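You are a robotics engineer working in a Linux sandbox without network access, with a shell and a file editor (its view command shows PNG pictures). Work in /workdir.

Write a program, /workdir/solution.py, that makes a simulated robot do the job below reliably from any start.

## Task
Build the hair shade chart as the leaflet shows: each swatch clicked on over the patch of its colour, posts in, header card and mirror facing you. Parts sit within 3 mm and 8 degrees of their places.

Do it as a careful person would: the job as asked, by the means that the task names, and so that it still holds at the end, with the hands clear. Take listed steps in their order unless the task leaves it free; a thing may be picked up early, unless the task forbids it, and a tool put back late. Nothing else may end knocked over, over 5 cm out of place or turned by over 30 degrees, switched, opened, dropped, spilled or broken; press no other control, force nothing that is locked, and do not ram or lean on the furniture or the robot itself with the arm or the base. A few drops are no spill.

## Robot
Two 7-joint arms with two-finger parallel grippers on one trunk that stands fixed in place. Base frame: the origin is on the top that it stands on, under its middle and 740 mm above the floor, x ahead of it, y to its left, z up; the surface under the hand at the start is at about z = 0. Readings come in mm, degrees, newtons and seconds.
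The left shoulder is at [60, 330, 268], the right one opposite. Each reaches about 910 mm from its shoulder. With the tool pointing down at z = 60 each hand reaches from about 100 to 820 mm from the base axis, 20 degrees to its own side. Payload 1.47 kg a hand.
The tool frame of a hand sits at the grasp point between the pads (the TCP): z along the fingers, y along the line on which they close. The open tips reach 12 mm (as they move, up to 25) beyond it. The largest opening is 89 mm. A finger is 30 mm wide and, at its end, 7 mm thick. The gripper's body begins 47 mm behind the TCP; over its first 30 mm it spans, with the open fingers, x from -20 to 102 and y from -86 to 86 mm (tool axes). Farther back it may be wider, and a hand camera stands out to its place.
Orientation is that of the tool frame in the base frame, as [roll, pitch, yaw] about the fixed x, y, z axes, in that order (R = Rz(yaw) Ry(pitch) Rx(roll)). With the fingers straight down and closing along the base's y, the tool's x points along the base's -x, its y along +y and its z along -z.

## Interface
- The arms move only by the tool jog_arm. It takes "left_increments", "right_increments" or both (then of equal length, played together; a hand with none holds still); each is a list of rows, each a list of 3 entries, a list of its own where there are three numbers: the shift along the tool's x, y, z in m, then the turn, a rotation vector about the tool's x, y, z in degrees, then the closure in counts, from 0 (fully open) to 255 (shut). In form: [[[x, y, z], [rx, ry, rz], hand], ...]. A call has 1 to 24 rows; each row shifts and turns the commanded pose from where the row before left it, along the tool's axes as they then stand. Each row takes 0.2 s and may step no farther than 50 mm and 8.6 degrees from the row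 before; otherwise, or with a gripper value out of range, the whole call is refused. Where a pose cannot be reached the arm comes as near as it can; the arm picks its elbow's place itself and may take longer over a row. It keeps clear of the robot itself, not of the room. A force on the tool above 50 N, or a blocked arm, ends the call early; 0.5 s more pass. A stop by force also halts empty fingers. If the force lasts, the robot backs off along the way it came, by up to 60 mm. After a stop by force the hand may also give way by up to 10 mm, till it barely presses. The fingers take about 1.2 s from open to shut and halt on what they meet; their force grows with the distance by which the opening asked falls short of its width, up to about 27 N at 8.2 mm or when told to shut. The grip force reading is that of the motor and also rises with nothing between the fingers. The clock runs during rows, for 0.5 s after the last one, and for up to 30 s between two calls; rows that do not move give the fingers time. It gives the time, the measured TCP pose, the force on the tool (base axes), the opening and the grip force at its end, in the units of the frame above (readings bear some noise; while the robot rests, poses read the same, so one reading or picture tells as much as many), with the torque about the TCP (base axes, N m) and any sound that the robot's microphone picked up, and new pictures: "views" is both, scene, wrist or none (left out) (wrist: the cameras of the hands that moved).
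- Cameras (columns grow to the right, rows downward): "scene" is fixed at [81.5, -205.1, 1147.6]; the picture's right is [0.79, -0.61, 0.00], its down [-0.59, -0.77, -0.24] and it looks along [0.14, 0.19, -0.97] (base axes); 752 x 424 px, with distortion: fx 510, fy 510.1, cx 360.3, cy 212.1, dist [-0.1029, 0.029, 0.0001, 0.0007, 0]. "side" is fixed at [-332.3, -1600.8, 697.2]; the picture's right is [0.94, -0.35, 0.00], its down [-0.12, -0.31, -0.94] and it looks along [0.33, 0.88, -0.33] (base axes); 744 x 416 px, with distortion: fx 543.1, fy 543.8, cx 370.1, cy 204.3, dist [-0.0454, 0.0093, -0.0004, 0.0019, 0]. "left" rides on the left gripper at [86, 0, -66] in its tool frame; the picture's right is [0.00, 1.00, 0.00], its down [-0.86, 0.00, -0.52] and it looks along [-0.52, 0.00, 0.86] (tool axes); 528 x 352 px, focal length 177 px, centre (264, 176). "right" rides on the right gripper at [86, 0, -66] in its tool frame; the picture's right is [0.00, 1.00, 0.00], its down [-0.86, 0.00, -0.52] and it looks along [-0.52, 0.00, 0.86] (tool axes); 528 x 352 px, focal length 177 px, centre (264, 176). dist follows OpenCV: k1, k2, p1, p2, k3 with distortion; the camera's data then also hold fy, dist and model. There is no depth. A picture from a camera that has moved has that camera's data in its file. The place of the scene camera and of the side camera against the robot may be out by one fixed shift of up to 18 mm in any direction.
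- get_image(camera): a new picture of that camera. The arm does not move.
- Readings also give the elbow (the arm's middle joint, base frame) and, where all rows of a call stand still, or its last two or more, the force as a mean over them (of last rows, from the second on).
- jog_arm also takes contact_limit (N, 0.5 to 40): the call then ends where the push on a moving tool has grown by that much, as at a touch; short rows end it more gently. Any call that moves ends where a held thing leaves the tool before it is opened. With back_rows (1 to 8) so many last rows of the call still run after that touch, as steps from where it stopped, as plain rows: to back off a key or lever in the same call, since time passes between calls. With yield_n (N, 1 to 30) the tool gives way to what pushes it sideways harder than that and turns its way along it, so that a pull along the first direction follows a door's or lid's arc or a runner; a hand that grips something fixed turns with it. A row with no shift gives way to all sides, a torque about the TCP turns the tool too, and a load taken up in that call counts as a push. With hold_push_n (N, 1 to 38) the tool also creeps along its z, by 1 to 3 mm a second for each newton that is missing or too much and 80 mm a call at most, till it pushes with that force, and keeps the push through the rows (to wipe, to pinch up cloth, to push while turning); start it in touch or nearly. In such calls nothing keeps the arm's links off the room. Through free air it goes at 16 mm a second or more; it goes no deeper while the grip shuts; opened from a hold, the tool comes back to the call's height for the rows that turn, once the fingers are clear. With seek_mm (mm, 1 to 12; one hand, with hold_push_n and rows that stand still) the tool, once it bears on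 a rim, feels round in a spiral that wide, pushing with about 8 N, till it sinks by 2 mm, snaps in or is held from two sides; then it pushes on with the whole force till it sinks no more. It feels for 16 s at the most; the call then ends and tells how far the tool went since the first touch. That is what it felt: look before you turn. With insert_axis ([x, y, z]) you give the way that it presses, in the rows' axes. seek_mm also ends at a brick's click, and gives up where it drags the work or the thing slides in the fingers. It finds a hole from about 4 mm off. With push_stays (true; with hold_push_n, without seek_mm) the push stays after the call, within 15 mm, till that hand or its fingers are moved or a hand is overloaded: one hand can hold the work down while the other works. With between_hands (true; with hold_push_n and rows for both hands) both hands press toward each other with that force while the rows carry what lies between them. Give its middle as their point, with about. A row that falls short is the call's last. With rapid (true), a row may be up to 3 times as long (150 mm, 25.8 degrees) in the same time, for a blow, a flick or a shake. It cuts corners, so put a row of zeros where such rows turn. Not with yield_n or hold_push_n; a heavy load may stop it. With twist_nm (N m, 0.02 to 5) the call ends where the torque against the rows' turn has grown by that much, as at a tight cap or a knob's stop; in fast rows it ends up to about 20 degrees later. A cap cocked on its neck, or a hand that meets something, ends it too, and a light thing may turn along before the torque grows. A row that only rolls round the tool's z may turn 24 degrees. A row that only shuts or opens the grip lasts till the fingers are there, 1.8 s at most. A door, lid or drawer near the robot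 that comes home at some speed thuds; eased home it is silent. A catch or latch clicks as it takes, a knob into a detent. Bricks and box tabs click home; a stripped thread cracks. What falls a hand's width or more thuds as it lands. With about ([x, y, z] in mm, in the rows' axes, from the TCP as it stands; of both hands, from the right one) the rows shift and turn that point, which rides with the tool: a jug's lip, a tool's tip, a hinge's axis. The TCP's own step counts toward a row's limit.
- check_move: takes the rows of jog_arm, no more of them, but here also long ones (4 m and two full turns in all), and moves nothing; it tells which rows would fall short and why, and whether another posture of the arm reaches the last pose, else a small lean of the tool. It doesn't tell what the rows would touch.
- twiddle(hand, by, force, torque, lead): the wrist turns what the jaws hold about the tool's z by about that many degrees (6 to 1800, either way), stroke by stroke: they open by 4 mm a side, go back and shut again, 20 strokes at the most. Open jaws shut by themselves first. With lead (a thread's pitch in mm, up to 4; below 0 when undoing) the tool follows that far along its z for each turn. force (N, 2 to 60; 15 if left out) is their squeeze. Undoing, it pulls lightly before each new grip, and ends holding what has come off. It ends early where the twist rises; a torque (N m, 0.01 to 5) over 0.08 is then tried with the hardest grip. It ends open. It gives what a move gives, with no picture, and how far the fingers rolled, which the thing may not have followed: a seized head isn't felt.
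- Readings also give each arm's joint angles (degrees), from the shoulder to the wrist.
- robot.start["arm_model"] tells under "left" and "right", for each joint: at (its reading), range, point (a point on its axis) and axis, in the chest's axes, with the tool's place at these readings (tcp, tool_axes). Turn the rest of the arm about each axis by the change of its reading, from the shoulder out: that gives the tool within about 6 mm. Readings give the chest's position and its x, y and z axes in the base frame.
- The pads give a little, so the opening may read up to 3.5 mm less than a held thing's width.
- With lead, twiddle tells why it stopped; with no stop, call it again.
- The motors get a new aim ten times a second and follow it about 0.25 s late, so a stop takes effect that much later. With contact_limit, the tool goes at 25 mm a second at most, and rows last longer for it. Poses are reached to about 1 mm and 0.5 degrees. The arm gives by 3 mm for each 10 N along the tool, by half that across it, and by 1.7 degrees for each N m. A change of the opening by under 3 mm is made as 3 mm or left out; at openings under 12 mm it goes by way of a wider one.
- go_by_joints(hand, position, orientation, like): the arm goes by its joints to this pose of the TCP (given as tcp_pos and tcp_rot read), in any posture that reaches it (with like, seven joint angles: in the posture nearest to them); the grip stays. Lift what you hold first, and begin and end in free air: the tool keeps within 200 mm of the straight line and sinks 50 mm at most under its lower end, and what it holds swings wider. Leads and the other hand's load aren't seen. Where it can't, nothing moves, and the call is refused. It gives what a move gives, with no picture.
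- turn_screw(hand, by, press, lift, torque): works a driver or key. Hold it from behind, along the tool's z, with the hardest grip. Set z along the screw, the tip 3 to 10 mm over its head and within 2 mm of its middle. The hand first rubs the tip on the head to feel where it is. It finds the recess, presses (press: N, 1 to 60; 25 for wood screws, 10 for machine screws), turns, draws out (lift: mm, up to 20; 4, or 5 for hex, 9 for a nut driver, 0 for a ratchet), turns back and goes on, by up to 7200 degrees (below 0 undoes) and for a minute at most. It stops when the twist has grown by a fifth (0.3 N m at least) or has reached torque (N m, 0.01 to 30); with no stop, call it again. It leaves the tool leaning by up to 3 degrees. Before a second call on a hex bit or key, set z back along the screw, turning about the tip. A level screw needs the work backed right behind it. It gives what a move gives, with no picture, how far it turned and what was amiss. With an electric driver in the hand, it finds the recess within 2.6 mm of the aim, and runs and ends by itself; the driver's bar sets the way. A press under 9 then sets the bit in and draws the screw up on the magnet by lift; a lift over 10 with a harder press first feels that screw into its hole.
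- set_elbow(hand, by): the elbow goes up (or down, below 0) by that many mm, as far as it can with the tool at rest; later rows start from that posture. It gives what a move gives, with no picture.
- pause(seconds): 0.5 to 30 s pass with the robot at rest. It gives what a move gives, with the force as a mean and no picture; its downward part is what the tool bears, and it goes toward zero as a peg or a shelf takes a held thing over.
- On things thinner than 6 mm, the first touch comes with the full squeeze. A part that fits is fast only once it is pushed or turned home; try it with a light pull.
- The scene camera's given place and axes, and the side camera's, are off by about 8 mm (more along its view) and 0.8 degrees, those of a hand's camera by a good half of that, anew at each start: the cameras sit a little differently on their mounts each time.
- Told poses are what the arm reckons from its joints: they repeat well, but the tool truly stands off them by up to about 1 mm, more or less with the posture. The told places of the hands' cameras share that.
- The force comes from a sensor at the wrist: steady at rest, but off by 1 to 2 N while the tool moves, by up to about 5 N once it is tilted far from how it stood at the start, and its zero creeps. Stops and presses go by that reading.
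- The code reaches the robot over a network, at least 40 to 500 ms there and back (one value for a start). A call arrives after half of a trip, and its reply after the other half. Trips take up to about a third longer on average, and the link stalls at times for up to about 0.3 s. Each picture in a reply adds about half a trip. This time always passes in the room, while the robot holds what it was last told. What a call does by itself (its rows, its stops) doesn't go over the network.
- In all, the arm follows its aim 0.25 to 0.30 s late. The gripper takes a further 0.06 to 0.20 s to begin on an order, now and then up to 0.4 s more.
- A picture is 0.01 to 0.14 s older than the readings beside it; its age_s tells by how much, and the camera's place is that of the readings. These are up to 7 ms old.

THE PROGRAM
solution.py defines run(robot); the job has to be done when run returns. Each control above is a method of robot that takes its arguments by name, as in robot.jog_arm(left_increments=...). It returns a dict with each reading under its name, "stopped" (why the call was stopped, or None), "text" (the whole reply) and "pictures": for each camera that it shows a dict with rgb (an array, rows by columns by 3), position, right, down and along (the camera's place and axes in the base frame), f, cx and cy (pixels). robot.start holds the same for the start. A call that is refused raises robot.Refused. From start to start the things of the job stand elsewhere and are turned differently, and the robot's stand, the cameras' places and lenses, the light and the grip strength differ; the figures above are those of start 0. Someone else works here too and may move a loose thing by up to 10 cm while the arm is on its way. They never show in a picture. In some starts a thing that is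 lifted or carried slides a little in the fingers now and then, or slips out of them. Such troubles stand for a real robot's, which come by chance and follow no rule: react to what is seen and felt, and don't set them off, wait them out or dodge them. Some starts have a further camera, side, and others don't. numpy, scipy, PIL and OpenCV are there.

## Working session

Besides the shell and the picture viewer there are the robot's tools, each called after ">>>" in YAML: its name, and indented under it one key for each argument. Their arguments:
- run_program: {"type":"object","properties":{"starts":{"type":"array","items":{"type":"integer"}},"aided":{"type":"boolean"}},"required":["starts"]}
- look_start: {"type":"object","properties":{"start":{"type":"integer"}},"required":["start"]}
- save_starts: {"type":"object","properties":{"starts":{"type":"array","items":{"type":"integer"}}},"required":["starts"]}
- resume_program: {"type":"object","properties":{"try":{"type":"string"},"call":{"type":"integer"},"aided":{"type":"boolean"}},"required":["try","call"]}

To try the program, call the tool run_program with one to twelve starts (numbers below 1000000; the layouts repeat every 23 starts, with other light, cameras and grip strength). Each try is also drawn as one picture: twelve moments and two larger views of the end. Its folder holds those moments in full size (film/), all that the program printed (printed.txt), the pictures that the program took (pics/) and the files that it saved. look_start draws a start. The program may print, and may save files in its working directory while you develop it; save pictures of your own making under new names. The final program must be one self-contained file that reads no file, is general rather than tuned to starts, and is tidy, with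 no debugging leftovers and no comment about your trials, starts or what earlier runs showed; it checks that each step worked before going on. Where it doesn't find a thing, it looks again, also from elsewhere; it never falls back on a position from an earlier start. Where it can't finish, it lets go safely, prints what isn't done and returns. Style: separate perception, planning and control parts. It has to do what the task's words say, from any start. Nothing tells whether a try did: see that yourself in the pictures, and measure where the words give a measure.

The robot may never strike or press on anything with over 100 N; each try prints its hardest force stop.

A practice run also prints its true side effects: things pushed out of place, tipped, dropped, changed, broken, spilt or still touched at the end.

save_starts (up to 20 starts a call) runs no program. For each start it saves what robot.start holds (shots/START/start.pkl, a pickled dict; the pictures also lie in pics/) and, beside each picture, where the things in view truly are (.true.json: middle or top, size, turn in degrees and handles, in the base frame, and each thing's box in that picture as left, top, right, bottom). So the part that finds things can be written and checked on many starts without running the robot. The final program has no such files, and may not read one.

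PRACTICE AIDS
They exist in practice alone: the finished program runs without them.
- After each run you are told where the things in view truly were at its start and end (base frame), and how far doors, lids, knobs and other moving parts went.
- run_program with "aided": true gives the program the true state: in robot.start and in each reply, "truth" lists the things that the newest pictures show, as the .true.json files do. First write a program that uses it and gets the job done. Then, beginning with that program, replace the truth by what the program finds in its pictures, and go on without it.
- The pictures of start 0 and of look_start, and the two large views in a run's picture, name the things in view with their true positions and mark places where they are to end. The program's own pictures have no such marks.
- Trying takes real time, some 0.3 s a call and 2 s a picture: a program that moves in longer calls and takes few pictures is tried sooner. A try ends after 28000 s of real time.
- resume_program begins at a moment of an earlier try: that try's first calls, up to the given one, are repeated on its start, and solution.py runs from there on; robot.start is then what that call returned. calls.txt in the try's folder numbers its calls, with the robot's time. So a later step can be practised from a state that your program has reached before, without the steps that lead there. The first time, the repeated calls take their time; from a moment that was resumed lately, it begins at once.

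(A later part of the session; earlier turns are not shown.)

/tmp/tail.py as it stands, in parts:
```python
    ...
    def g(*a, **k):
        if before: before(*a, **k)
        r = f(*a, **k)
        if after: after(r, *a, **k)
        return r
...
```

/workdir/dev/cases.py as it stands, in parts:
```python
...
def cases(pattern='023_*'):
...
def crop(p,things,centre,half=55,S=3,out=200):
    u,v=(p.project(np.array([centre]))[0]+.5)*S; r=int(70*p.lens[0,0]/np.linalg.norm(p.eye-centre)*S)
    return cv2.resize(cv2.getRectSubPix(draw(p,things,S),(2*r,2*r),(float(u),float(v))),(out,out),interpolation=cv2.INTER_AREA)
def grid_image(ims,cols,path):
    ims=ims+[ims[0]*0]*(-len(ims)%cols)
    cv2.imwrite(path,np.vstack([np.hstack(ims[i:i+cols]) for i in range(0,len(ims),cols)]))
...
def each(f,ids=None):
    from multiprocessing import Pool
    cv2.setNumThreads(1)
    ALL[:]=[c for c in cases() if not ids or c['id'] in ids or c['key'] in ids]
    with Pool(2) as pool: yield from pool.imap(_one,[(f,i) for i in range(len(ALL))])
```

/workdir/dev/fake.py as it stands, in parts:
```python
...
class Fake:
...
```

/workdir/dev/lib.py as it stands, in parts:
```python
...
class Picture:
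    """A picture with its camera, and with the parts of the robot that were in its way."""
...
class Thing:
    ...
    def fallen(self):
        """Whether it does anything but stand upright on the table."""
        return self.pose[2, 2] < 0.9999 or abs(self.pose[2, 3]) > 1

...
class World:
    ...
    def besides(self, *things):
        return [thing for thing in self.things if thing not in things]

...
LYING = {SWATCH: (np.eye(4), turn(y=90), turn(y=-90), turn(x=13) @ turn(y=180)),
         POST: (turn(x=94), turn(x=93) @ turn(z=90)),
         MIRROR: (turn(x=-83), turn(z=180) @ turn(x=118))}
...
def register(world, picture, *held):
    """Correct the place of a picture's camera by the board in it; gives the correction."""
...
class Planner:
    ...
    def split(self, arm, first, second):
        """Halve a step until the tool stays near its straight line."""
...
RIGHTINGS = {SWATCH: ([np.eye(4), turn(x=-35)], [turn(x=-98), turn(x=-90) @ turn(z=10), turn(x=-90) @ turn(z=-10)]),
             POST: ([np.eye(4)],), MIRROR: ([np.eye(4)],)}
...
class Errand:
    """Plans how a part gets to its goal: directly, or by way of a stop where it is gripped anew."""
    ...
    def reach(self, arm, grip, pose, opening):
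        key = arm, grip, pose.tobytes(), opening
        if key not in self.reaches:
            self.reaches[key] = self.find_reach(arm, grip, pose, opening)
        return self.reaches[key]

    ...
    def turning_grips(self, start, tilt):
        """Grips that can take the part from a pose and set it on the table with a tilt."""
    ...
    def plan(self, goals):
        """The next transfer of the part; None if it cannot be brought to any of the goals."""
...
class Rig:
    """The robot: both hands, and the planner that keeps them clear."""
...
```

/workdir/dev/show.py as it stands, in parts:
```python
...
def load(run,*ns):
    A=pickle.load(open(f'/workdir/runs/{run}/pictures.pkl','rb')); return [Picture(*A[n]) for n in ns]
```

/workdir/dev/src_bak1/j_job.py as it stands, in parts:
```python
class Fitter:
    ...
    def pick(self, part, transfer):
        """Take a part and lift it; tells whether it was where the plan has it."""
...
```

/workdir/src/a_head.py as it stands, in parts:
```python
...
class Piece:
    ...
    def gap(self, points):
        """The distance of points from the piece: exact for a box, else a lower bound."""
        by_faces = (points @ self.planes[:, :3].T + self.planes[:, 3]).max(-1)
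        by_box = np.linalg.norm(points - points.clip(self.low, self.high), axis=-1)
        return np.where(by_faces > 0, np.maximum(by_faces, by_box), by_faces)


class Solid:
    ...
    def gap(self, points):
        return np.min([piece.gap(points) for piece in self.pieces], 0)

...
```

```bash
cd /workdir && cat dev/tail_log.py dev/tail_drop.py dev/cases.py dev/t_fallen.py dev/t_plan.py dev/fake.py dev/build.sh dev/brief.sh dev/ed.py
```

```text
# ---------------------------------------------------------------- development log (not part of the final program)
import pickle, re, time, traceback
np.set_printoptions(suppress=True, precision=1, linewidth=220)
_LOG = open('log.txt', 'w'); _PICS = []; _N = [0]
def _note(*a): print(*a, file=_LOG, flush=True)
def _p(T): return f'{T[:3, 3]} h{heading(T):.1f} t{np.degrees(np.arccos(min(1, abs(T[2, 2])))):.1f}'
def _wrap(owner, name, after=None, before=None):
    f = getattr(owner, name) if not isinstance(owner, dict) else owner[name]
    def g(*a, **k):
        if before: before(*a, **k)
        r = f(*a, **k)
        if after: after(r, *a, **k)
        return r
    if isinstance(owner, dict): owner[name] = g
    else: setattr(owner, name, g)
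def _call(r, rig, name, **k):
    _N[0] += 1
    s = k.get('hand') or ('left' if 'left_increments' in k else 'right')
    extra = {a: v for a, v in r.items() if not re.match('truth|left joints|right joints|left_|right_|chest|clock|pictures|text|stopped|head', a)}
    opt = {a: v for a, v in k.items() if a in ('contact_limit', 'hold_push_n', 'seek_mm')}
    _note(f"  #{_N[0]} {r['clock']:.0f}s {name[:2]} {s[0]}", np.array(r[s + '_tcp_pos']), 'F', np.array(r[s + '_force']), 'T', np.array(r[s + '_wrist_torque']).round(2).tolist(), 'w', r[s + '_gripper_width'], opt or '',
          (np.array(r[s + '_joint angles']) - k['like']).round() if 'like' in k and np.abs(np.array(r[s + '_joint angles']) - k['like']).max() > 8 else '', re.sub(r'stopped in (row \d+) \(\w+ hand\)', r'\1', r['stopped'] or '')[:70], str(extra).replace('tool went since the first touch', '')[:150] if extra else '')
_wrap(Rig, 'call', _call)
_rc = Rig.call
def _rc2(rig, name, **k):
    try: return _rc(rig, name, **k)
    except rig.robot.Refused as e:
        arm = [a for a in rig.hands if a.side == k.get('hand')]
        _note('REFUSED', e, np.array(k.get('position')), *[(a.posture, np.array(k['like']), rig.planner.clearance(a, np.linspace(a.posture, k['like'], 7), a.opening)) for a in arm]); raise
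Rig.call = _rc2
def _pic(r, hand):
    _N[0] += 1; _note(f'  #{_N[0]} picture {len(_PICS) - 1} {hand.side}', r.eye)
_wrap(Hand, 'picture', _pic)
_wrap(Picture, '__init__', None, lambda self, *a: _PICS.append(a))
_wrap(Trouble, '__init__', None, lambda self, *a: _note('TROUBLE', *a))
_G = globals()
_wrap(_G, 'calibrate', lambda r, *a: _note('calib', untwist(r[0]).round(2).tolist(), _p(r[1]), round(r[2], 2)))
_wrap(_G, 'register', lambda r, w, *a: _note('   board offset', untwist(inverse(w.board.pose) @ r @ w.board.pose)))
_wrap(_G, 'fit_in_hand', lambda r, solid, pose, tool, pics: (_DEPTH.__setitem__(0, 0), _note('   in hand', len(pics), untwist(inverse(tool @ shift(z=15)) @ r[0] @ inverse(pose) @ tool @ shift(z=15)), round(r[1], 2), _true(solid, r[0]))), lambda *a: _DEPTH.__setitem__(0, 1))
_TRUTH = []
def _true(solid, pose):
    c = carry(pose, {SWATCH: (0, -24.5, 9), POST: (0, 0, 52), MIRROR: (0, 5.5, 47), CARD: (0, 0, 42.5)}[solid])
    key = {SWATCH: 'swatch', POST: 'post', MIRROR: 'mirror', CARD: 'card'}[solid]
    near = sorted([t for t in _TRUTH if key in t['name']], key=lambda t: np.linalg.norm(c - t['centre']))[:1]
    return ''.join(f"TRUE-EST {np.array(t['centre']) - c} {(t['yaw'] - heading(pose) + 90) % 180 - 90:.1f}" for t in near)
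_wrap(_G, 'find_parts', lambda r, *a: _note('parts', [(t.name, _p(t.pose)) for t in r]))
_wrap(_G, 'find_clutter', lambda r, *a: _note('clutter', [(t.solid.low[:2], t.solid.high[:2]) for t in r]))
_DEPTH = [0]
def _ref(r, solid, pose, pictures, *a, **k):
    if len(pictures) <= 3 and solid is not BOARD and not _DEPTH[0]: _note('     fit', untwist(inverse(pose) @ r[0]), round(r[1], 2))
_wrap(_G, 'refine', _ref)
_wrap(_G, 'find_parts', lambda *a: _DEPTH.__setitem__(0, 0), lambda *a: _DEPTH.__setitem__(0, 1))
def _plan(r, e, goals):
    _note('PLAN', e.part.name, _p(e.part.pose), *(['NONE'] if r is None else [r.arm.side, 'grip', (GRIPS[e.part.solid] + DRAGS).index(r.grip), '' if r.grip.width else 'DRAG', f'cost {r.cost:.1f} = g{r.grip.cost:.1f} p{r.pick.cost:.1f} q{r.place.cost:.1f} ->', _p(r.goal)]))
_wrap(Errand, 'plan', _plan)
_wrap(Lookout, 'search', None, lambda self, lost: _note('SEARCH', [t.name for t in lost]))
_wrap(_G, 'sits', lambda r, w, part, pics: _note('SITS' if len(pics) == 1 else 'INSPECT', part.name, r))
_run = run
def run(robot):
    gi = robot.get_image
    def get_image(**k):
        r = gi(**k); t = r.get('truth') or []
        _TRUTH[:] = t['things'] if isinstance(t, dict) else t
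        return r
    robot.get_image = get_image
    t = time.process_time()
    try:
        _run(robot)
    except Exception:
        _note(traceback.format_exc()); print(traceback.format_exc()[-300:])
    finally:
        _note('cpu', time.process_time() - t)
        pickle.dump(_PICS, open('pictures.pkl', 'wb'))


# ---- dev: drop parts on purpose and keep pictures of them
def _run(robot):
    world = World(); rig = Rig(robot, world); lookout = Lookout(rig, world); fitter = Fitter(rig, world, lookout)
    pictures = lookout.survey(); steps = list_steps(world, pictures)
    for part, _ in steps:
        if part.solid in (POST, MIRROR):
            part.colour = colour_at(carry(part.pose, grid((-2, 0, 2), [0], (20, 28, 36))), pictures)
    chance = np.random.default_rng(int(abs(robot.start['left_tcp_pos'][0]) * 10)); cases = []
    names = {SWATCH: 'SWATCH', POST: 'POST', MIRROR: 'MIRROR', CARD: 'CARD', BOARD: 'BOARD', RACK: 'RACK', LEAFLET: 'LEAFLET'}
    order = chance.permutation(8)
    build(fitter, [steps[i] for i in sorted(order[:4])])
    for part, goals in [steps[i] for i in (*order[4:], 8, 9, 11)]:
        try:
            transfer = Errand(rig.planner, part).plan(goals)
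            if not (transfer and transfer.grip.width and any(transfer.goal is g for g in goals) and fitter.approach(part, transfer)): continue
            fitter.lift(); hand = fitter.hand
            rig.bring(transfer.arm, *transfer.place.postures[::-2])
            way = unit(chance.normal(size=2)); spot = chance.normal(size=2) * 35
            if part.solid is not SWATCH and chance.random() < 0.6: spot = (transfer.goal[:2, 3] - world.board.pose[:2, 3]) * 0.5
            hand.feel(shift(*(spot - 50 * way), chance.choice((0, 0, 30, 80))) @ hand.aim)
            hand.closure = int(np.interp(transfer.grip.release + 10, hand.WIDTHS, hand.COUNTS))
            before = hand.aim; hand.feel(shift(*100 * way) @ hand.aim, stride=chance.choice((20, 35, 49)))
            part.pose = shift(*50 * way) @ before @ fitter.held; hand.arm.load = fitter.hand = None
            hand.feel(shift(z=80) @ hand.aim); world.floor = POST_HEIGHT
            first = len(_PICS)
            lookout.look_at(part.pose[:3, 3] * [1, 1, 0] + grid((-70, 0, 70), (-70, 0, 70), [10]), 3, distances=(280, 350))
            world.floor = 0
            pack = lambda t: (t.name, names.get(t.solid) or t.solid.corners, t.pose, t.colour, t.fitted)
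            cases.append(dict(lost=pack(part), things=[pack(t) for t in world.things], pictures=list(range(first, len(_PICS))), outline=world.outline,
                              truth=list(_TRUTH), parts=[pack(t) for t, _ in steps], goals=goals))
            pickle.dump(cases, open('cases.pkl', 'wb'))
        except Trouble as e:
            _note('dev trouble', e)
            fitter.give_up(transfer)
from tlib import *
import lib
def unpack(t):
    name,solid,pose,colour,fitted=t
    return Thing(name,getattr(lib,solid) if isinstance(solid,str) else Solid(Piece(solid,None)),pose,colour,fitted)
NAMES='black brown gold silver purple red orange pink'.split()
def cases(pattern='023_*'):
    for d in sorted(glob.glob(f'/workdir/runs/{pattern}')):
        A=pickle.load(open(d+'/pictures.pkl','rb'))
        for i,c in enumerate(pickle.load(open(d+'/cases.pkl','rb'))):
            w=World(); w.things=[unpack(t) for t in c['things']]; w.board=w.things[0]; w.outline=c['outline']; w.floor=0
            w.table_sides=ConvexHull(w.outline).equations; w.walls=ConvexHull(np.r_[w.outline,[(-450,-560),(-450,560)]]).equations
            lost=unpack(c['lost']); key=NAMES[int(lost.name[-1])-1] if lost.solid is SWATCH else lost.name
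            T=sorted([t for t in c['truth'] if key in t['name']],key=lambda t:(t['centre'][2]>45)*200+np.linalg.norm(np.array(t['centre'][:2])-lost.pose[:2,3]))
            yield dict(id=d.split('start')[1]+'.'+str(i),world=w,lost=lost,key=key,true=T[0] if T else None,args=[A[n] for n in c['pictures']],parts=[unpack(t) for t in c['parts']],goals=c['goals'],survey=A[:16])
def crop(p,things,centre,half=55,S=3,out=200):
    u,v=(p.project(np.array([centre]))[0]+.5)*S; r=int(70*p.lens[0,0]/np.linalg.norm(p.eye-centre)*S)
    return cv2.resize(cv2.getRectSubPix(draw(p,things,S),(2*r,2*r),(float(u),float(v))),(out,out),interpolation=cv2.INTER_AREA)
def grid_image(ims,cols,path):
    ims=ims+[ims[0]*0]*(-len(ims)%cols)
    cv2.imwrite(path,np.vstack([np.hstack(ims[i:i+cols]) for i in range(0,len(ims),cols)]))
ALL=[]
def _one(a): return a[0](ALL[a[1]])
def each(f,ids=None):
    from multiprocessing import Pool
    cv2.setNumThreads(1)
    ALL[:]=[c for c in cases() if not ids or c['id'] in ids or c['key'] in ids]
    with Pool(2) as pool: yield from pool.imap(_one,[(f,i) for i in range(len(ALL))])
from cases import *
from multiprocessing import Pool
MID={SWATCH:(0,-24.5,9),POST:(0,0,52),MIRROR:(0,5.5,47)}
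def errs(s,T,t): return int(np.linalg.norm(carry(T,MID[s])-t['centre'])),int(np.degrees(np.arccos(T[2,2].clip(-1,1)))-t.get('tilt',0))
def one(start):
    cv2.setNumThreads(1); known=[]; out=[]
    for c in cases(f'023_start{start}'):
        w,lost,t=c['world'],c['lost'],c['true']; P=[Picture(*a) for a in c['args']]; w.things+=known; t0=time.time()
        for p in P: register(w,p)
        T,met=find_stray(w,P,lost,carry(lost.pose,lost.solid.middle)); s=lost.solid
        e=errs(s,T,t) if T is not None else (99,99); ok=e[0]<5 and abs(e[1])<12
        ims=[crop(p,[(s,T)] if T is not None else [],np.array(t['centre'],float),out=170) for p in P]
        cv2.putText(ims[0],c['id'],(2,12),0,.45,(0,0,255),1)
        out.append((ok,f"{c['id']} {c['key']} tilt {t.get('tilt',0)} {'ok' if ok else 'BAD'} {time.time()-t0:.0f}s "+f"{met:.2f} {e}",ims,(c["id"],T,ok)))
        known.append(Thing('old',s,T) if ok else Thing('old',Solid(Piece(block(60,60,26)+t['centre'],None)),np.eye(4)))
    return out
if __name__=='__main__':
    bad=[]; n=0; R=[]
    for out in Pool(2).imap(one,sys.argv[1:] or [0,5,7,9,14,18,21,22]):
        for ok,text,ims,res in out:
            R.append(res)
            n+=ok
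            print(text,end=' | ',flush=True)
            if not ok or len(sys.argv)>1: bad+=ims
    print('ok',n); pickle.dump(R,open('/workdir/dev/fallen.pkl','wb')); grid_image(bad,9,'/workdir/v/drops.png')
from tlib import *
import lib
from fake import Fake
names='black brown gold silver purple red orange pink'.split()
def setup(s):
    f=Fake(s,lib); w=World(); rig=Rig(f,w)
    P=[rig.picture(f.start['pictures']['scene'])]+[rig.picture(f.start['pictures'][h.side],h) for h in rig.hands.values()]
    for p in P: w.widen(p)
    T=truth(s); D=dict(T)
    for n,pose in T:
        solid={'post':POST,'mirror':MIRROR,'card':CARD,'leaflet':LEAFLET,'carton':Solid(Piece(block(150,120,(0,90))))}.get(n,SWATCH)
        w.things.append(Thing(n,solid,pose))
    w.things.append(Thing('rack',RACK,D['card']@shift(z=-4)))
    a=Area(w,P,w.things,8)
    yaw=-135 if s in (2,5) else -90
    sc,b=a.search(BOARD,[10],[yaw],1)[0]
    w.board=Thing('board',BOARD,b); w.things.append(w.board); w.floor=0
    return f,w,rig
if __name__=='__main__':
  for s in map(int,sys.argv[1:]) if sys.argv[1:] else range(23):
    f,w,rig=setup(s); b=w.board.pose; t=time.time()
    by=lambda n:[t for t in w.things if t.name==n]
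    jobs=[(by(n)[0],[b@shift(*p,BOARD_TOP)]) for n,p in zip(names,PEGS) if by(n)]
    jobs+=[(t,[b@shift(*p,SOCKET_FLOOR)@turn(z=a) for a in (0,180)]) for t,p in zip(by('post'),POST_SOCKETS)]
    jobs+=[(by('card')[0],[b@shift(0,100,30)]),(by('mirror')[0],[b@shift(*MIRROR_SOCKET,SOCKET_FLOOR)])]
    out=[]
    for part,goals in jobs:
        for leg in range(3):
            tr=Errand(rig.planner,part).plan(goals)
            if tr is None: out.append(f'{part.name}:NONE{part.pose[:2,3].round()}/{heading(part.pose):.0f}'); break
            done=any(tr.goal is g for g in goals)
            if tr.cost>14 or not done or leg: out.append(f'{part.name}{"" if done else ">"+str(tr.goal[:2,3].round())}:{"" if tr.grip.width else "DRAG"}{tr.arm.side[0]}{tr.cost:.0f}(g{tr.grip.cost:.0f} p{tr.pick.cost:.0f} q{tr.place.cost:.0f})')
            part.pose=tr.goal
            if done: break
        part.pose=goals[0]
    print(s,len(jobs),' '.join(out),f'{time.time()-t:.1f}s')
"""kinematic stand-in for the robot: returns the start pictures, moves exactly"""
import sys,pickle; sys.path.insert(0,'dev')
import numpy as np
from scipy.spatial.transform import Rotation
class Fake:
    class Refused(Exception): pass
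    def __init__(s,n,lib):
        s.start=pickle.load(open(f'shots/{n}/start.pkl','rb')); s.d=dict(s.start); s.L=lib; s.arms={k:lib.Arm(k,s.start) for k in('left','right')}; s.n=0
    def put(s,k,q):
        T=s.arms[k].tool(np.array([q]))[0]; s.d=dict(s.d); s.n+=1
        s.d.update({k+'_joint angles':list(q),k+'_tcp_pos':T[:3,3],k+'_tcp_rot':Rotation.from_matrix(T[:3,:3]).as_euler('xyz',degrees=True)}); return s.d
    def go_by_joints(s,hand,position,orientation,like): return s.put(hand,like)
    def jog_arm(s,**kw):
        for k,a in s.arms.items():
            if k+'_increments' in kw:
                q=np.array([s.d[k+'_joint angles']]); T=a.tool(q)[0]
                for r in kw[k+'_increments']: T=T@s.L.twist(np.r_[np.array(r[0])*1000,r[1]])
                s.put(k,a.solve(T[None],q)[0][0])
        return s.d
    def get_image(s,camera):
        T=s.arms[camera].tool(np.array([s.d[camera+'_joint angles']]))[0]@s.L.CAMERA_MOUNT; p=dict(s.start['pictures'][camera])
        p.update(position=T[:3,3],right=T[:3,0],down=T[:3,1],along=T[:3,2]); return {'pictures':{camera:p}}
#!/bin/bash
# usage: dev/build.sh [tail.py]   -> dev/lib.py (library), solution.py (library [+ tail])
cd /workdir; cat src/[a-z]_*.py > dev/lib.py
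if [ -n "$1" ]; then cat dev/lib.py "$1" > solution.py; else cp dev/lib.py solution.py; fi
#!/bin/bash
# short view of logs: dev/brief.sh runs/015_*
for d in "$@"; do echo "== $d: refused $(grep -c REFUSED $d/log.txt) drags $(grep -c DRAG $d/log.txt) two-cam $(grep -c 'in hand 2' $d/log.txt) $(grep cpu $d/log.txt | cut -c1-8)"; grep -n "TROUBLE\|NONE\|SITS.*False\|INSPECT.*False\|Error\|left the\|out of reach\|above 50\|blocked" $d/log.txt | grep -v "run_path\|raise \|REFUSED\|slipped out" | sed 's/ F \[.*\] w / w /' | cut -c1-${W:-150} | head -${N:-12}; done
def sub(path, old, new, count=1):
    path='/workdir/src/'+path if '/' not in path else path
    s=open(path).read(); assert old in s, (path, old); open(path,'w').write(s.replace(old,new,count))
def between(path, first, last, new):
    """replace from the text first up to (not including) the text last"""
    path='/workdir/src/'+path if '/' not in path else path
    s=open(path).read(); i=s.index(first); j=len(s) if last is None else s.index(last,i+1); open(path,'w').write(s[:i]+new+s[j:])
```

```bash
cd /workdir && cat dev/tlib.py && dev/build.sh dev/tail_log.py && cat > dev/t_recover.py <<'EOF'
from cases import *
from fake import Fake
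F={i:(T,ok) for i,T,ok in pickle.load(open('/workdir/dev/fallen.pkl','rb'))}
def up(T):
    v=T[2,:3]; k=np.abs(v).argmax(); return ('+' if v[k]>0 else '-')+'xyz'[k]+f'{np.degrees(np.arccos(abs(v[k]))):.0f}@{T[2,3]:.0f}'
def one(c):
    T,ok=F[c['id']]
    if not ok: return None
    w,part=c['world'],c['lost']; s=int(c['id'].split('.')[0])
    rig=Rig(Fake(s,lib),w); part.pose=T; w.things.append(part); out=[]; t=time.time(); done=False
    for leg in range(5):
        tr=Errand(rig.planner,part).plan(c['goals'])
        if tr is None: out.append(up(part.pose)+' NONE'); break
        done=any(tr.goal is g for g in c['goals'])
        l=[np.degrees(np.arccos(-(p@tr.grip.tool)[2,2])) for p in (part.pose,tr.goal)]
        out.append(f'{up(part.pose)} {tr.arm.side[0]}{tr.cost:.0f}(g{tr.grip.cost:.0f} p{tr.pick.cost:.0f} q{tr.place.cost:.0f} w{tr.grip.width} l{l[0]:.0f}/{l[1]:.0f})')
        part.pose=tr.goal
        if done: break
    return done,f"{c['id']} {c['key']} {' > '.join(out)} {time.time()-t:.0f}s"
if __name__=='__main__':
    n=m=0
    for r in each(one,sys.argv[1:]):
        if r: n+=r[0]; m+=1; print(r[1],flush=True)
    print(n,'of',m)
EOF
time timeout 570 python dev/t_recover.py
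```

```text
import sys,pickle,json,glob,time,re; sys.path.insert(0,'/workdir/dev')
from lib import *
from sheet import sheet
np.set_printoptions(suppress=True,precision=2,linewidth=200)
def truth(s):
    th={}
    for f in glob.glob(f'/workdir/shots/{s%23}/pics/*.true.json'):
        for t in json.load(open(f))['things']: th[t['name']+str(t['centre'])]=t
    if s%23==12: th['x']=dict(name='silver hair swatch',centre=[32,434,9],yaw=-20)
    out=[]
    for t in th.values():
        n=t['name']; T=flat(*t['centre'][:2],t['yaw'])
        if 'swatch' in n: out.append((n.split()[0],T@shift(y=24.5)))
        elif 'post' in n: out.append(('post',T))
        elif 'mirror' in n: out.append(('mirror',T@shift(y=-5.5)))
        elif 'card' in n: out.append(('card',T@shift(z=4)))
        elif 'leaflet' in n: out.append(('leaflet',T@shift(y=-96)))
        else: out.append(('carton',T))
    return out
def pics(run): return [Picture(*a) for a in pickle.load(open(f'/workdir/runs/{run}/pictures.pkl','rb'))]
def err(T,U,sym=360):
    d=inverse(U)@T; return np.r_[d[:3,3],(heading(d)+sym/2)%sym-sym/2].round(1)
def draw(p,things,S=2,gamma=.7):
    im=cv2.resize(((p.rgb[:,:,::-1]/255.)**gamma*255).astype(np.uint8),None,fx=S,fy=S,interpolation=cv2.INTER_CUBIC)
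    for solid,pose in things:
        P,_=solid.seen_edges(carry(inverse(pose),p.eye)); uv=p.project(carry(pose,P)); uv=uv[p.shows(uv)]
        for u,v in (uv+.5)*S: im[int(v),int(u)]=(0,255,255)
    return im
0.0 gold -x3@31 NONE 9s
0.1 brown +z8@19 l8(g6 p0 q0 w26 l3/7) > +z0@0 r1(g0 p0 q0 w26 l0/0) 9s
0.2 silver -x1@31 r32(g31 p0 q0 w18 l45/35) > -y10@15 l17(g16 p0 q0 w26 l18/40) > +z35@7 l1(g1 p0 q0 w26 l0/0) > +z35@7 l2(g1 p0 q0 w26 l0/0) > +z35@7 l2(g1 p0 q0 w26 l0/0) 27s
0.3 black +x1@13 r11(g3 p7 q0 w18 l1/1) > +x0@13 r45(g31 p12 q0 w18 l45/35) > -y10@15 l17(g16 p0 q0 w26 l18/40) > +z35@7 l4(g1 p3 q0 w26 l0/0) > +z35@7 l2(g1 p0 q0 w26 l0/0) 34s
0.4 post +z0@18 l4(g0 p3 q0 w20 l0/0) > +z0@0 r5(g0 p4 q0 w16 l0/0) 5s
0.5 post +x3@16 NONE 2s
0.6 mirror -y7@16 r18(g18 p0 q0 w58 l33/50) > +z0@0 r1(g0 p0 q0 w58 l0/0) 5s
14.0 orange +z0@18 r13(g12 p0 q0 w26 l0/0) > +z0@0 r1(g0 p0 q0 w26 l0/0) 13s
14.1 pink -x1@13 l29(g27 p0 q0 w18 l25/55) > -y10@15 r21(g16 p4 q0 w26 l18/40) > +z35@7 r7(g6 p0 q0 w26 l15/15) > +z35@7 r7(g6 p0 q0 w26 l15/15) > +z35@7 r7(g6 p0 q0 w26 l15/15) 50s
14.2 red +z21@22 r13(g8 p4 q0 w26 l15/6) > +z0@0 r1(g0 p0 q0 w26 l0/0) 8s
14.3 purple +z3@18 r5(g4 p0 q0 w26 l0/3) > +z0@0 r1(g0 p0 q0 w26 l0/0) 11s
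14.4 post +y14@15 l16(g15 p0 q0 w20 l25/51) > +z0@0 r5(g0 p4 q0 w16 l0/0) 6s
18.0 black +z0@0 l3(g2 p0 q0 w0 l15/15) > +z0@0 l3(g0 p2 q0 w26 l0/0) 5s
18.1 orange -x2@14 l32(g28 p3 q0 w18 l25/57) > -y10@15 l18(g16 p0 q0 w26 l18/40) > +z35@7 l9(g5 p3 q0 w26 l15/15) > +z35@7 l2(g1 p0 q0 w26 l0/0) > +z35@7 l2(g1 p0 q0 w26 l0/0) 34s
18.2 purple +z0@0 r2(g0 p0 q0 w26 l0/0) 0s
18.3 post +y4@16 l46(g38 p7 q0 w20 l15/79) > +z0@0 l6(g1 p4 q0 w20 l0/0) 3s
18.4 mirror -y18@15 r28(g20 p6 q0 w58 l33/39) > +z0@0 r1(g0 p0 q0 w58 l0/0) 7s
21.0 black +z5@2 NONE 9s
21.1 red +x1@31 r38(g27 p9 q0 w18 l25/55) > -y10@15 l18(g17 p0 q0 w26 l27/30) > +z35@7 l2(g1 p0 q0 w26 l0/0) > +z35@7 l2(g1 p0 q0 w26 l0/0) > +z35@7 l2(g1 p0 q0 w26 l0/0) 40s
21.2 silver +z0@19 r5(g4 p0 q0 w26 l0/0) > +z0@0 r1(g0 p0 q0 w26 l0/0) 8s
21.3 pink +z0@19 l9(g8 p0 q0 w26 l0/0) > +z0@0 l1(g0 p0 q0 w26 l0/0) 8s
21.4 post +y4@16 l34(g32 p1 q0 w20 l33/61) > +z0@0 l5(g0 p4 q0 w16 l0/0) 5s
21.5 post +x5@34 l35(g34 p0 q0 w16 l25/70) > +z0@0 l5(g0 p4 q0 w16 l0/0) 4s
21.6 mirror +y28@27 NONE 25s
22.1 silver +z1@18 l5(g4 p0 q0 w26 l1/0) > +z0@0 l1(g0 p0 q0 w26 l0/0) 7s
22.2 red +z2@18 r32(g17 p14 q0 w26 l2/1) > +z0@0 r1(g0 p0 q0 w26 l0/0) 11s
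22.3 post +x3@15 r29(g22 p5 q0 w16 l33/33) > +x3@15 l30(g30 p0 q0 w16 l33/60) > +z0@0 l5(g0 p4 q0 w16 l0/0) 10s
22.4 post +x4@16 r34(g33 p0 q0 w16 l25/69) > +z0@0 r8(g2 p5 q0 w16 l15/15) 6s
22.5 mirror +y28@26 NONE 18s
5.0 purple -x3@32 l44(g32 p11 q0 w18 l45/32) > -y10@15 l18(g17 p0 q0 w26 l27/30) > +z35@7 l2(g1 p0 q0 w26 l0/0) > +z35@7 l2(g1 p0 q0 w26 l0/0) > +z35@7 l2(g1 p0 q0 w26 l0/0) 29s
5.1 brown +x1@31 r37(g29 p6 q0 w18 l33/47) > -y10@15 l17(g16 p0 q0 w26 l18/40) > +z35@7 l2(g1 p0 q0 w26 l0/0) > +z35@7 l2(g1 p0 q0 w26 l0/0) > +z35@7 l2(g1 p0 q0 w26 l0/0) 33s
5.2 gold +z2@18 l13(g12 p0 q0 w26 l2/0) > +z0@0 l1(g0 p0 q0 w26 l0/0) 7s
5.3 post +y4@16 l2(g0 p0 q0 w20 l0/0) > +y4@16 l33(g32 p0 q0 w20 l33/61) > +z0@0 l5(g0 p4 q0 w16 l0/0) 9s
5.4 post +y4@16 r3(g0 p2 q0 w20 l1/0) > +y4@16 r33(g32 p0 q0 w20 l33/61) > +z0@0 l5(g0 p4 q0 w16 l0/0) 14s
5.5 mirror -y18@15 l26(g22 p3 q0 w58 l1/72) > +z0@0 l3(g2 p0 q0 w58 l15/15) 6s
7.0 black -z20@41 r5(g4 p0 q0 w26 l9/5) > -z13@24 r37(g35 p0 q0 w26 l33/62) > -y8@15 r30(g23 p3 q2 w26 l25/38) > +z35@7 r7(g6 p0 q0 w26 l15/15) > +z35@7 r7(g6 p0 q0 w26 l15/15) 34s
7.1 red -z12@20 NONE 4s
7.2 brown +z1@17 l5(g4 p0 q0 w26 l0/1) > +z0@0 l1(g0 p0 q0 w26 l0/0) 6s
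7.3 pink +z1@18 NONE 12s
7.4 post +z0@0 l5(g0 p4 q0 w16 l0/0) 1s
7.5 post +x3@16 r31(g30 p0 q0 w16 l25/68) > +z0@0 r6(g0 p4 q0 w16 l0/0) 5s
7.6 mirror -y7@33 NONE 5s
9.0 orange -x13@13 NONE 10s
9.1 black +z0@18 r5(g4 p0 q0 w26 l0/0) > +z0@0 r1(g0 p0 q0 w26 l0/0) 13s
9.3 silver +z0@18 l8(g8 p0 q0 w26 l0/0) > +z0@0 r1(g0 p0 q0 w26 l0/0) 6s
9.4 post +z0@0 l5(g0 p4 q0 w16 l0/0) 1s
9.5 post +y4@16 l46(g36 p9 q0 w20 l15/79) > +z0@0 l5(g0 p4 q0 w16 l0/0) 8s
9.6 mirror +y34@37 NONE 21s
30 of 48
real	5m9.082s
user	10m0.453s
sys	0m0.696s
```

```bash
cd /workdir && cat > dev/t_none.py <<'EOF'
from cases import *
from fake import Fake
F={i:(T,ok) for i,T,ok in pickle.load(open('/workdir/dev/fallen.pkl','rb'))}
ims=[]
for c in cases():
    if c['id'] not in sys.argv[1:]: continue
    T,ok=F[c['id']]; w,part=c['world'],c['lost']; s=int(c['id'].split('.')[0])
    rig=Rig(Fake(s,lib),w); part.pose=T; w.things.append(part)
    P=[Picture(*a) for a in c['args']]
    for p in P: register(w,p)
    row=[crop(p,[(part.solid,T)],np.array(c['true']['centre'],float),out=220) for p in P[:2]]
    cv2.putText(row[0],c['id'],(2,12),0,.45,(0,0,255),1); ims+=row
    e=Errand(rig.planner,part)
    tilt = max(LYING[part.solid], key=lambda tilt: tilt[2, :3] @ T[2, :3])
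    print(c['id'],T[:3,3],T[2,:3],[len(e.turning_grips(T,t)) for ts in RIGHTINGS[part.solid] for t in ts],len(e.turning_grips(T,tilt)),
       [sum(bool(e.reach(a,g,T,g.opening)) for g in e.turning_grips(T,tilt)) for a in rig.planner.arms],
       [(t.name[:6],round(t.gap(part.corners).min())) for t in w.besides(part) if t.gap(part.corners).min()<30])
grid_image(ims,6,'/workdir/v/drops.png')
EOF
time python dev/t_none.py 0.0 0.5 21.0 7.1 7.3 7.6 9.0 21.6 9.6
```

```text
0.0 [284.68  17.11  31.36] [-1.   -0.04 -0.03] [0, 0, 0, 0, 0] 0 [0, 0] [('board', -1), ('swatch', 0), ('swatch', 3)]
0.5 [ 528.45 -194.62   15.85] [ 1.   -0.01 -0.06] [0] 0 [0, 0] [('leafle', 4)]
21.0 [386.49 250.29   1.85] [ 0.05 -0.07  1.  ] [0, 0, 0, 0, 0] 0 [0, 0] [('board', 4)]
21.6 [308.96 -99.5   26.97] [ 0.01  0.89 -0.47] [0] 4 [4, 4] [('board', 19)]
7.1 [138.32  10.79  20.18] [-0.01  0.21 -0.98] [0, 0, 0, 0, 0] 0 [0, 0] [('board', 8), ('swatch', 22)]
7.3 [221.79 -54.02  18.11] [-0.01  0.01  1.  ] [0, 0, 0, 0, 0] 0 [0, 0] [('board', -1), ('swatch', 25), ('swatch', 6)]
7.6 [ 264.05 -102.5    32.74] [-0.   -0.99  0.12] [0] 0 [0, 0] [('board', 0), ('swatch', 2)]
9.0 [152.39 133.89  12.73] [-0.97  0.    0.23] [0, 0, 0, 0, 0] 0 [0, 0] [('board', 7), ('swatch', 1), ('swatch', 26)]
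9.6 [361.06  -1.63  36.76] [ 0.03  0.83 -0.56] [0] 8 [8, 8] [('board', 0)]
real	0m58.112s
user	1m46.743s
sys	0m0.192s
```

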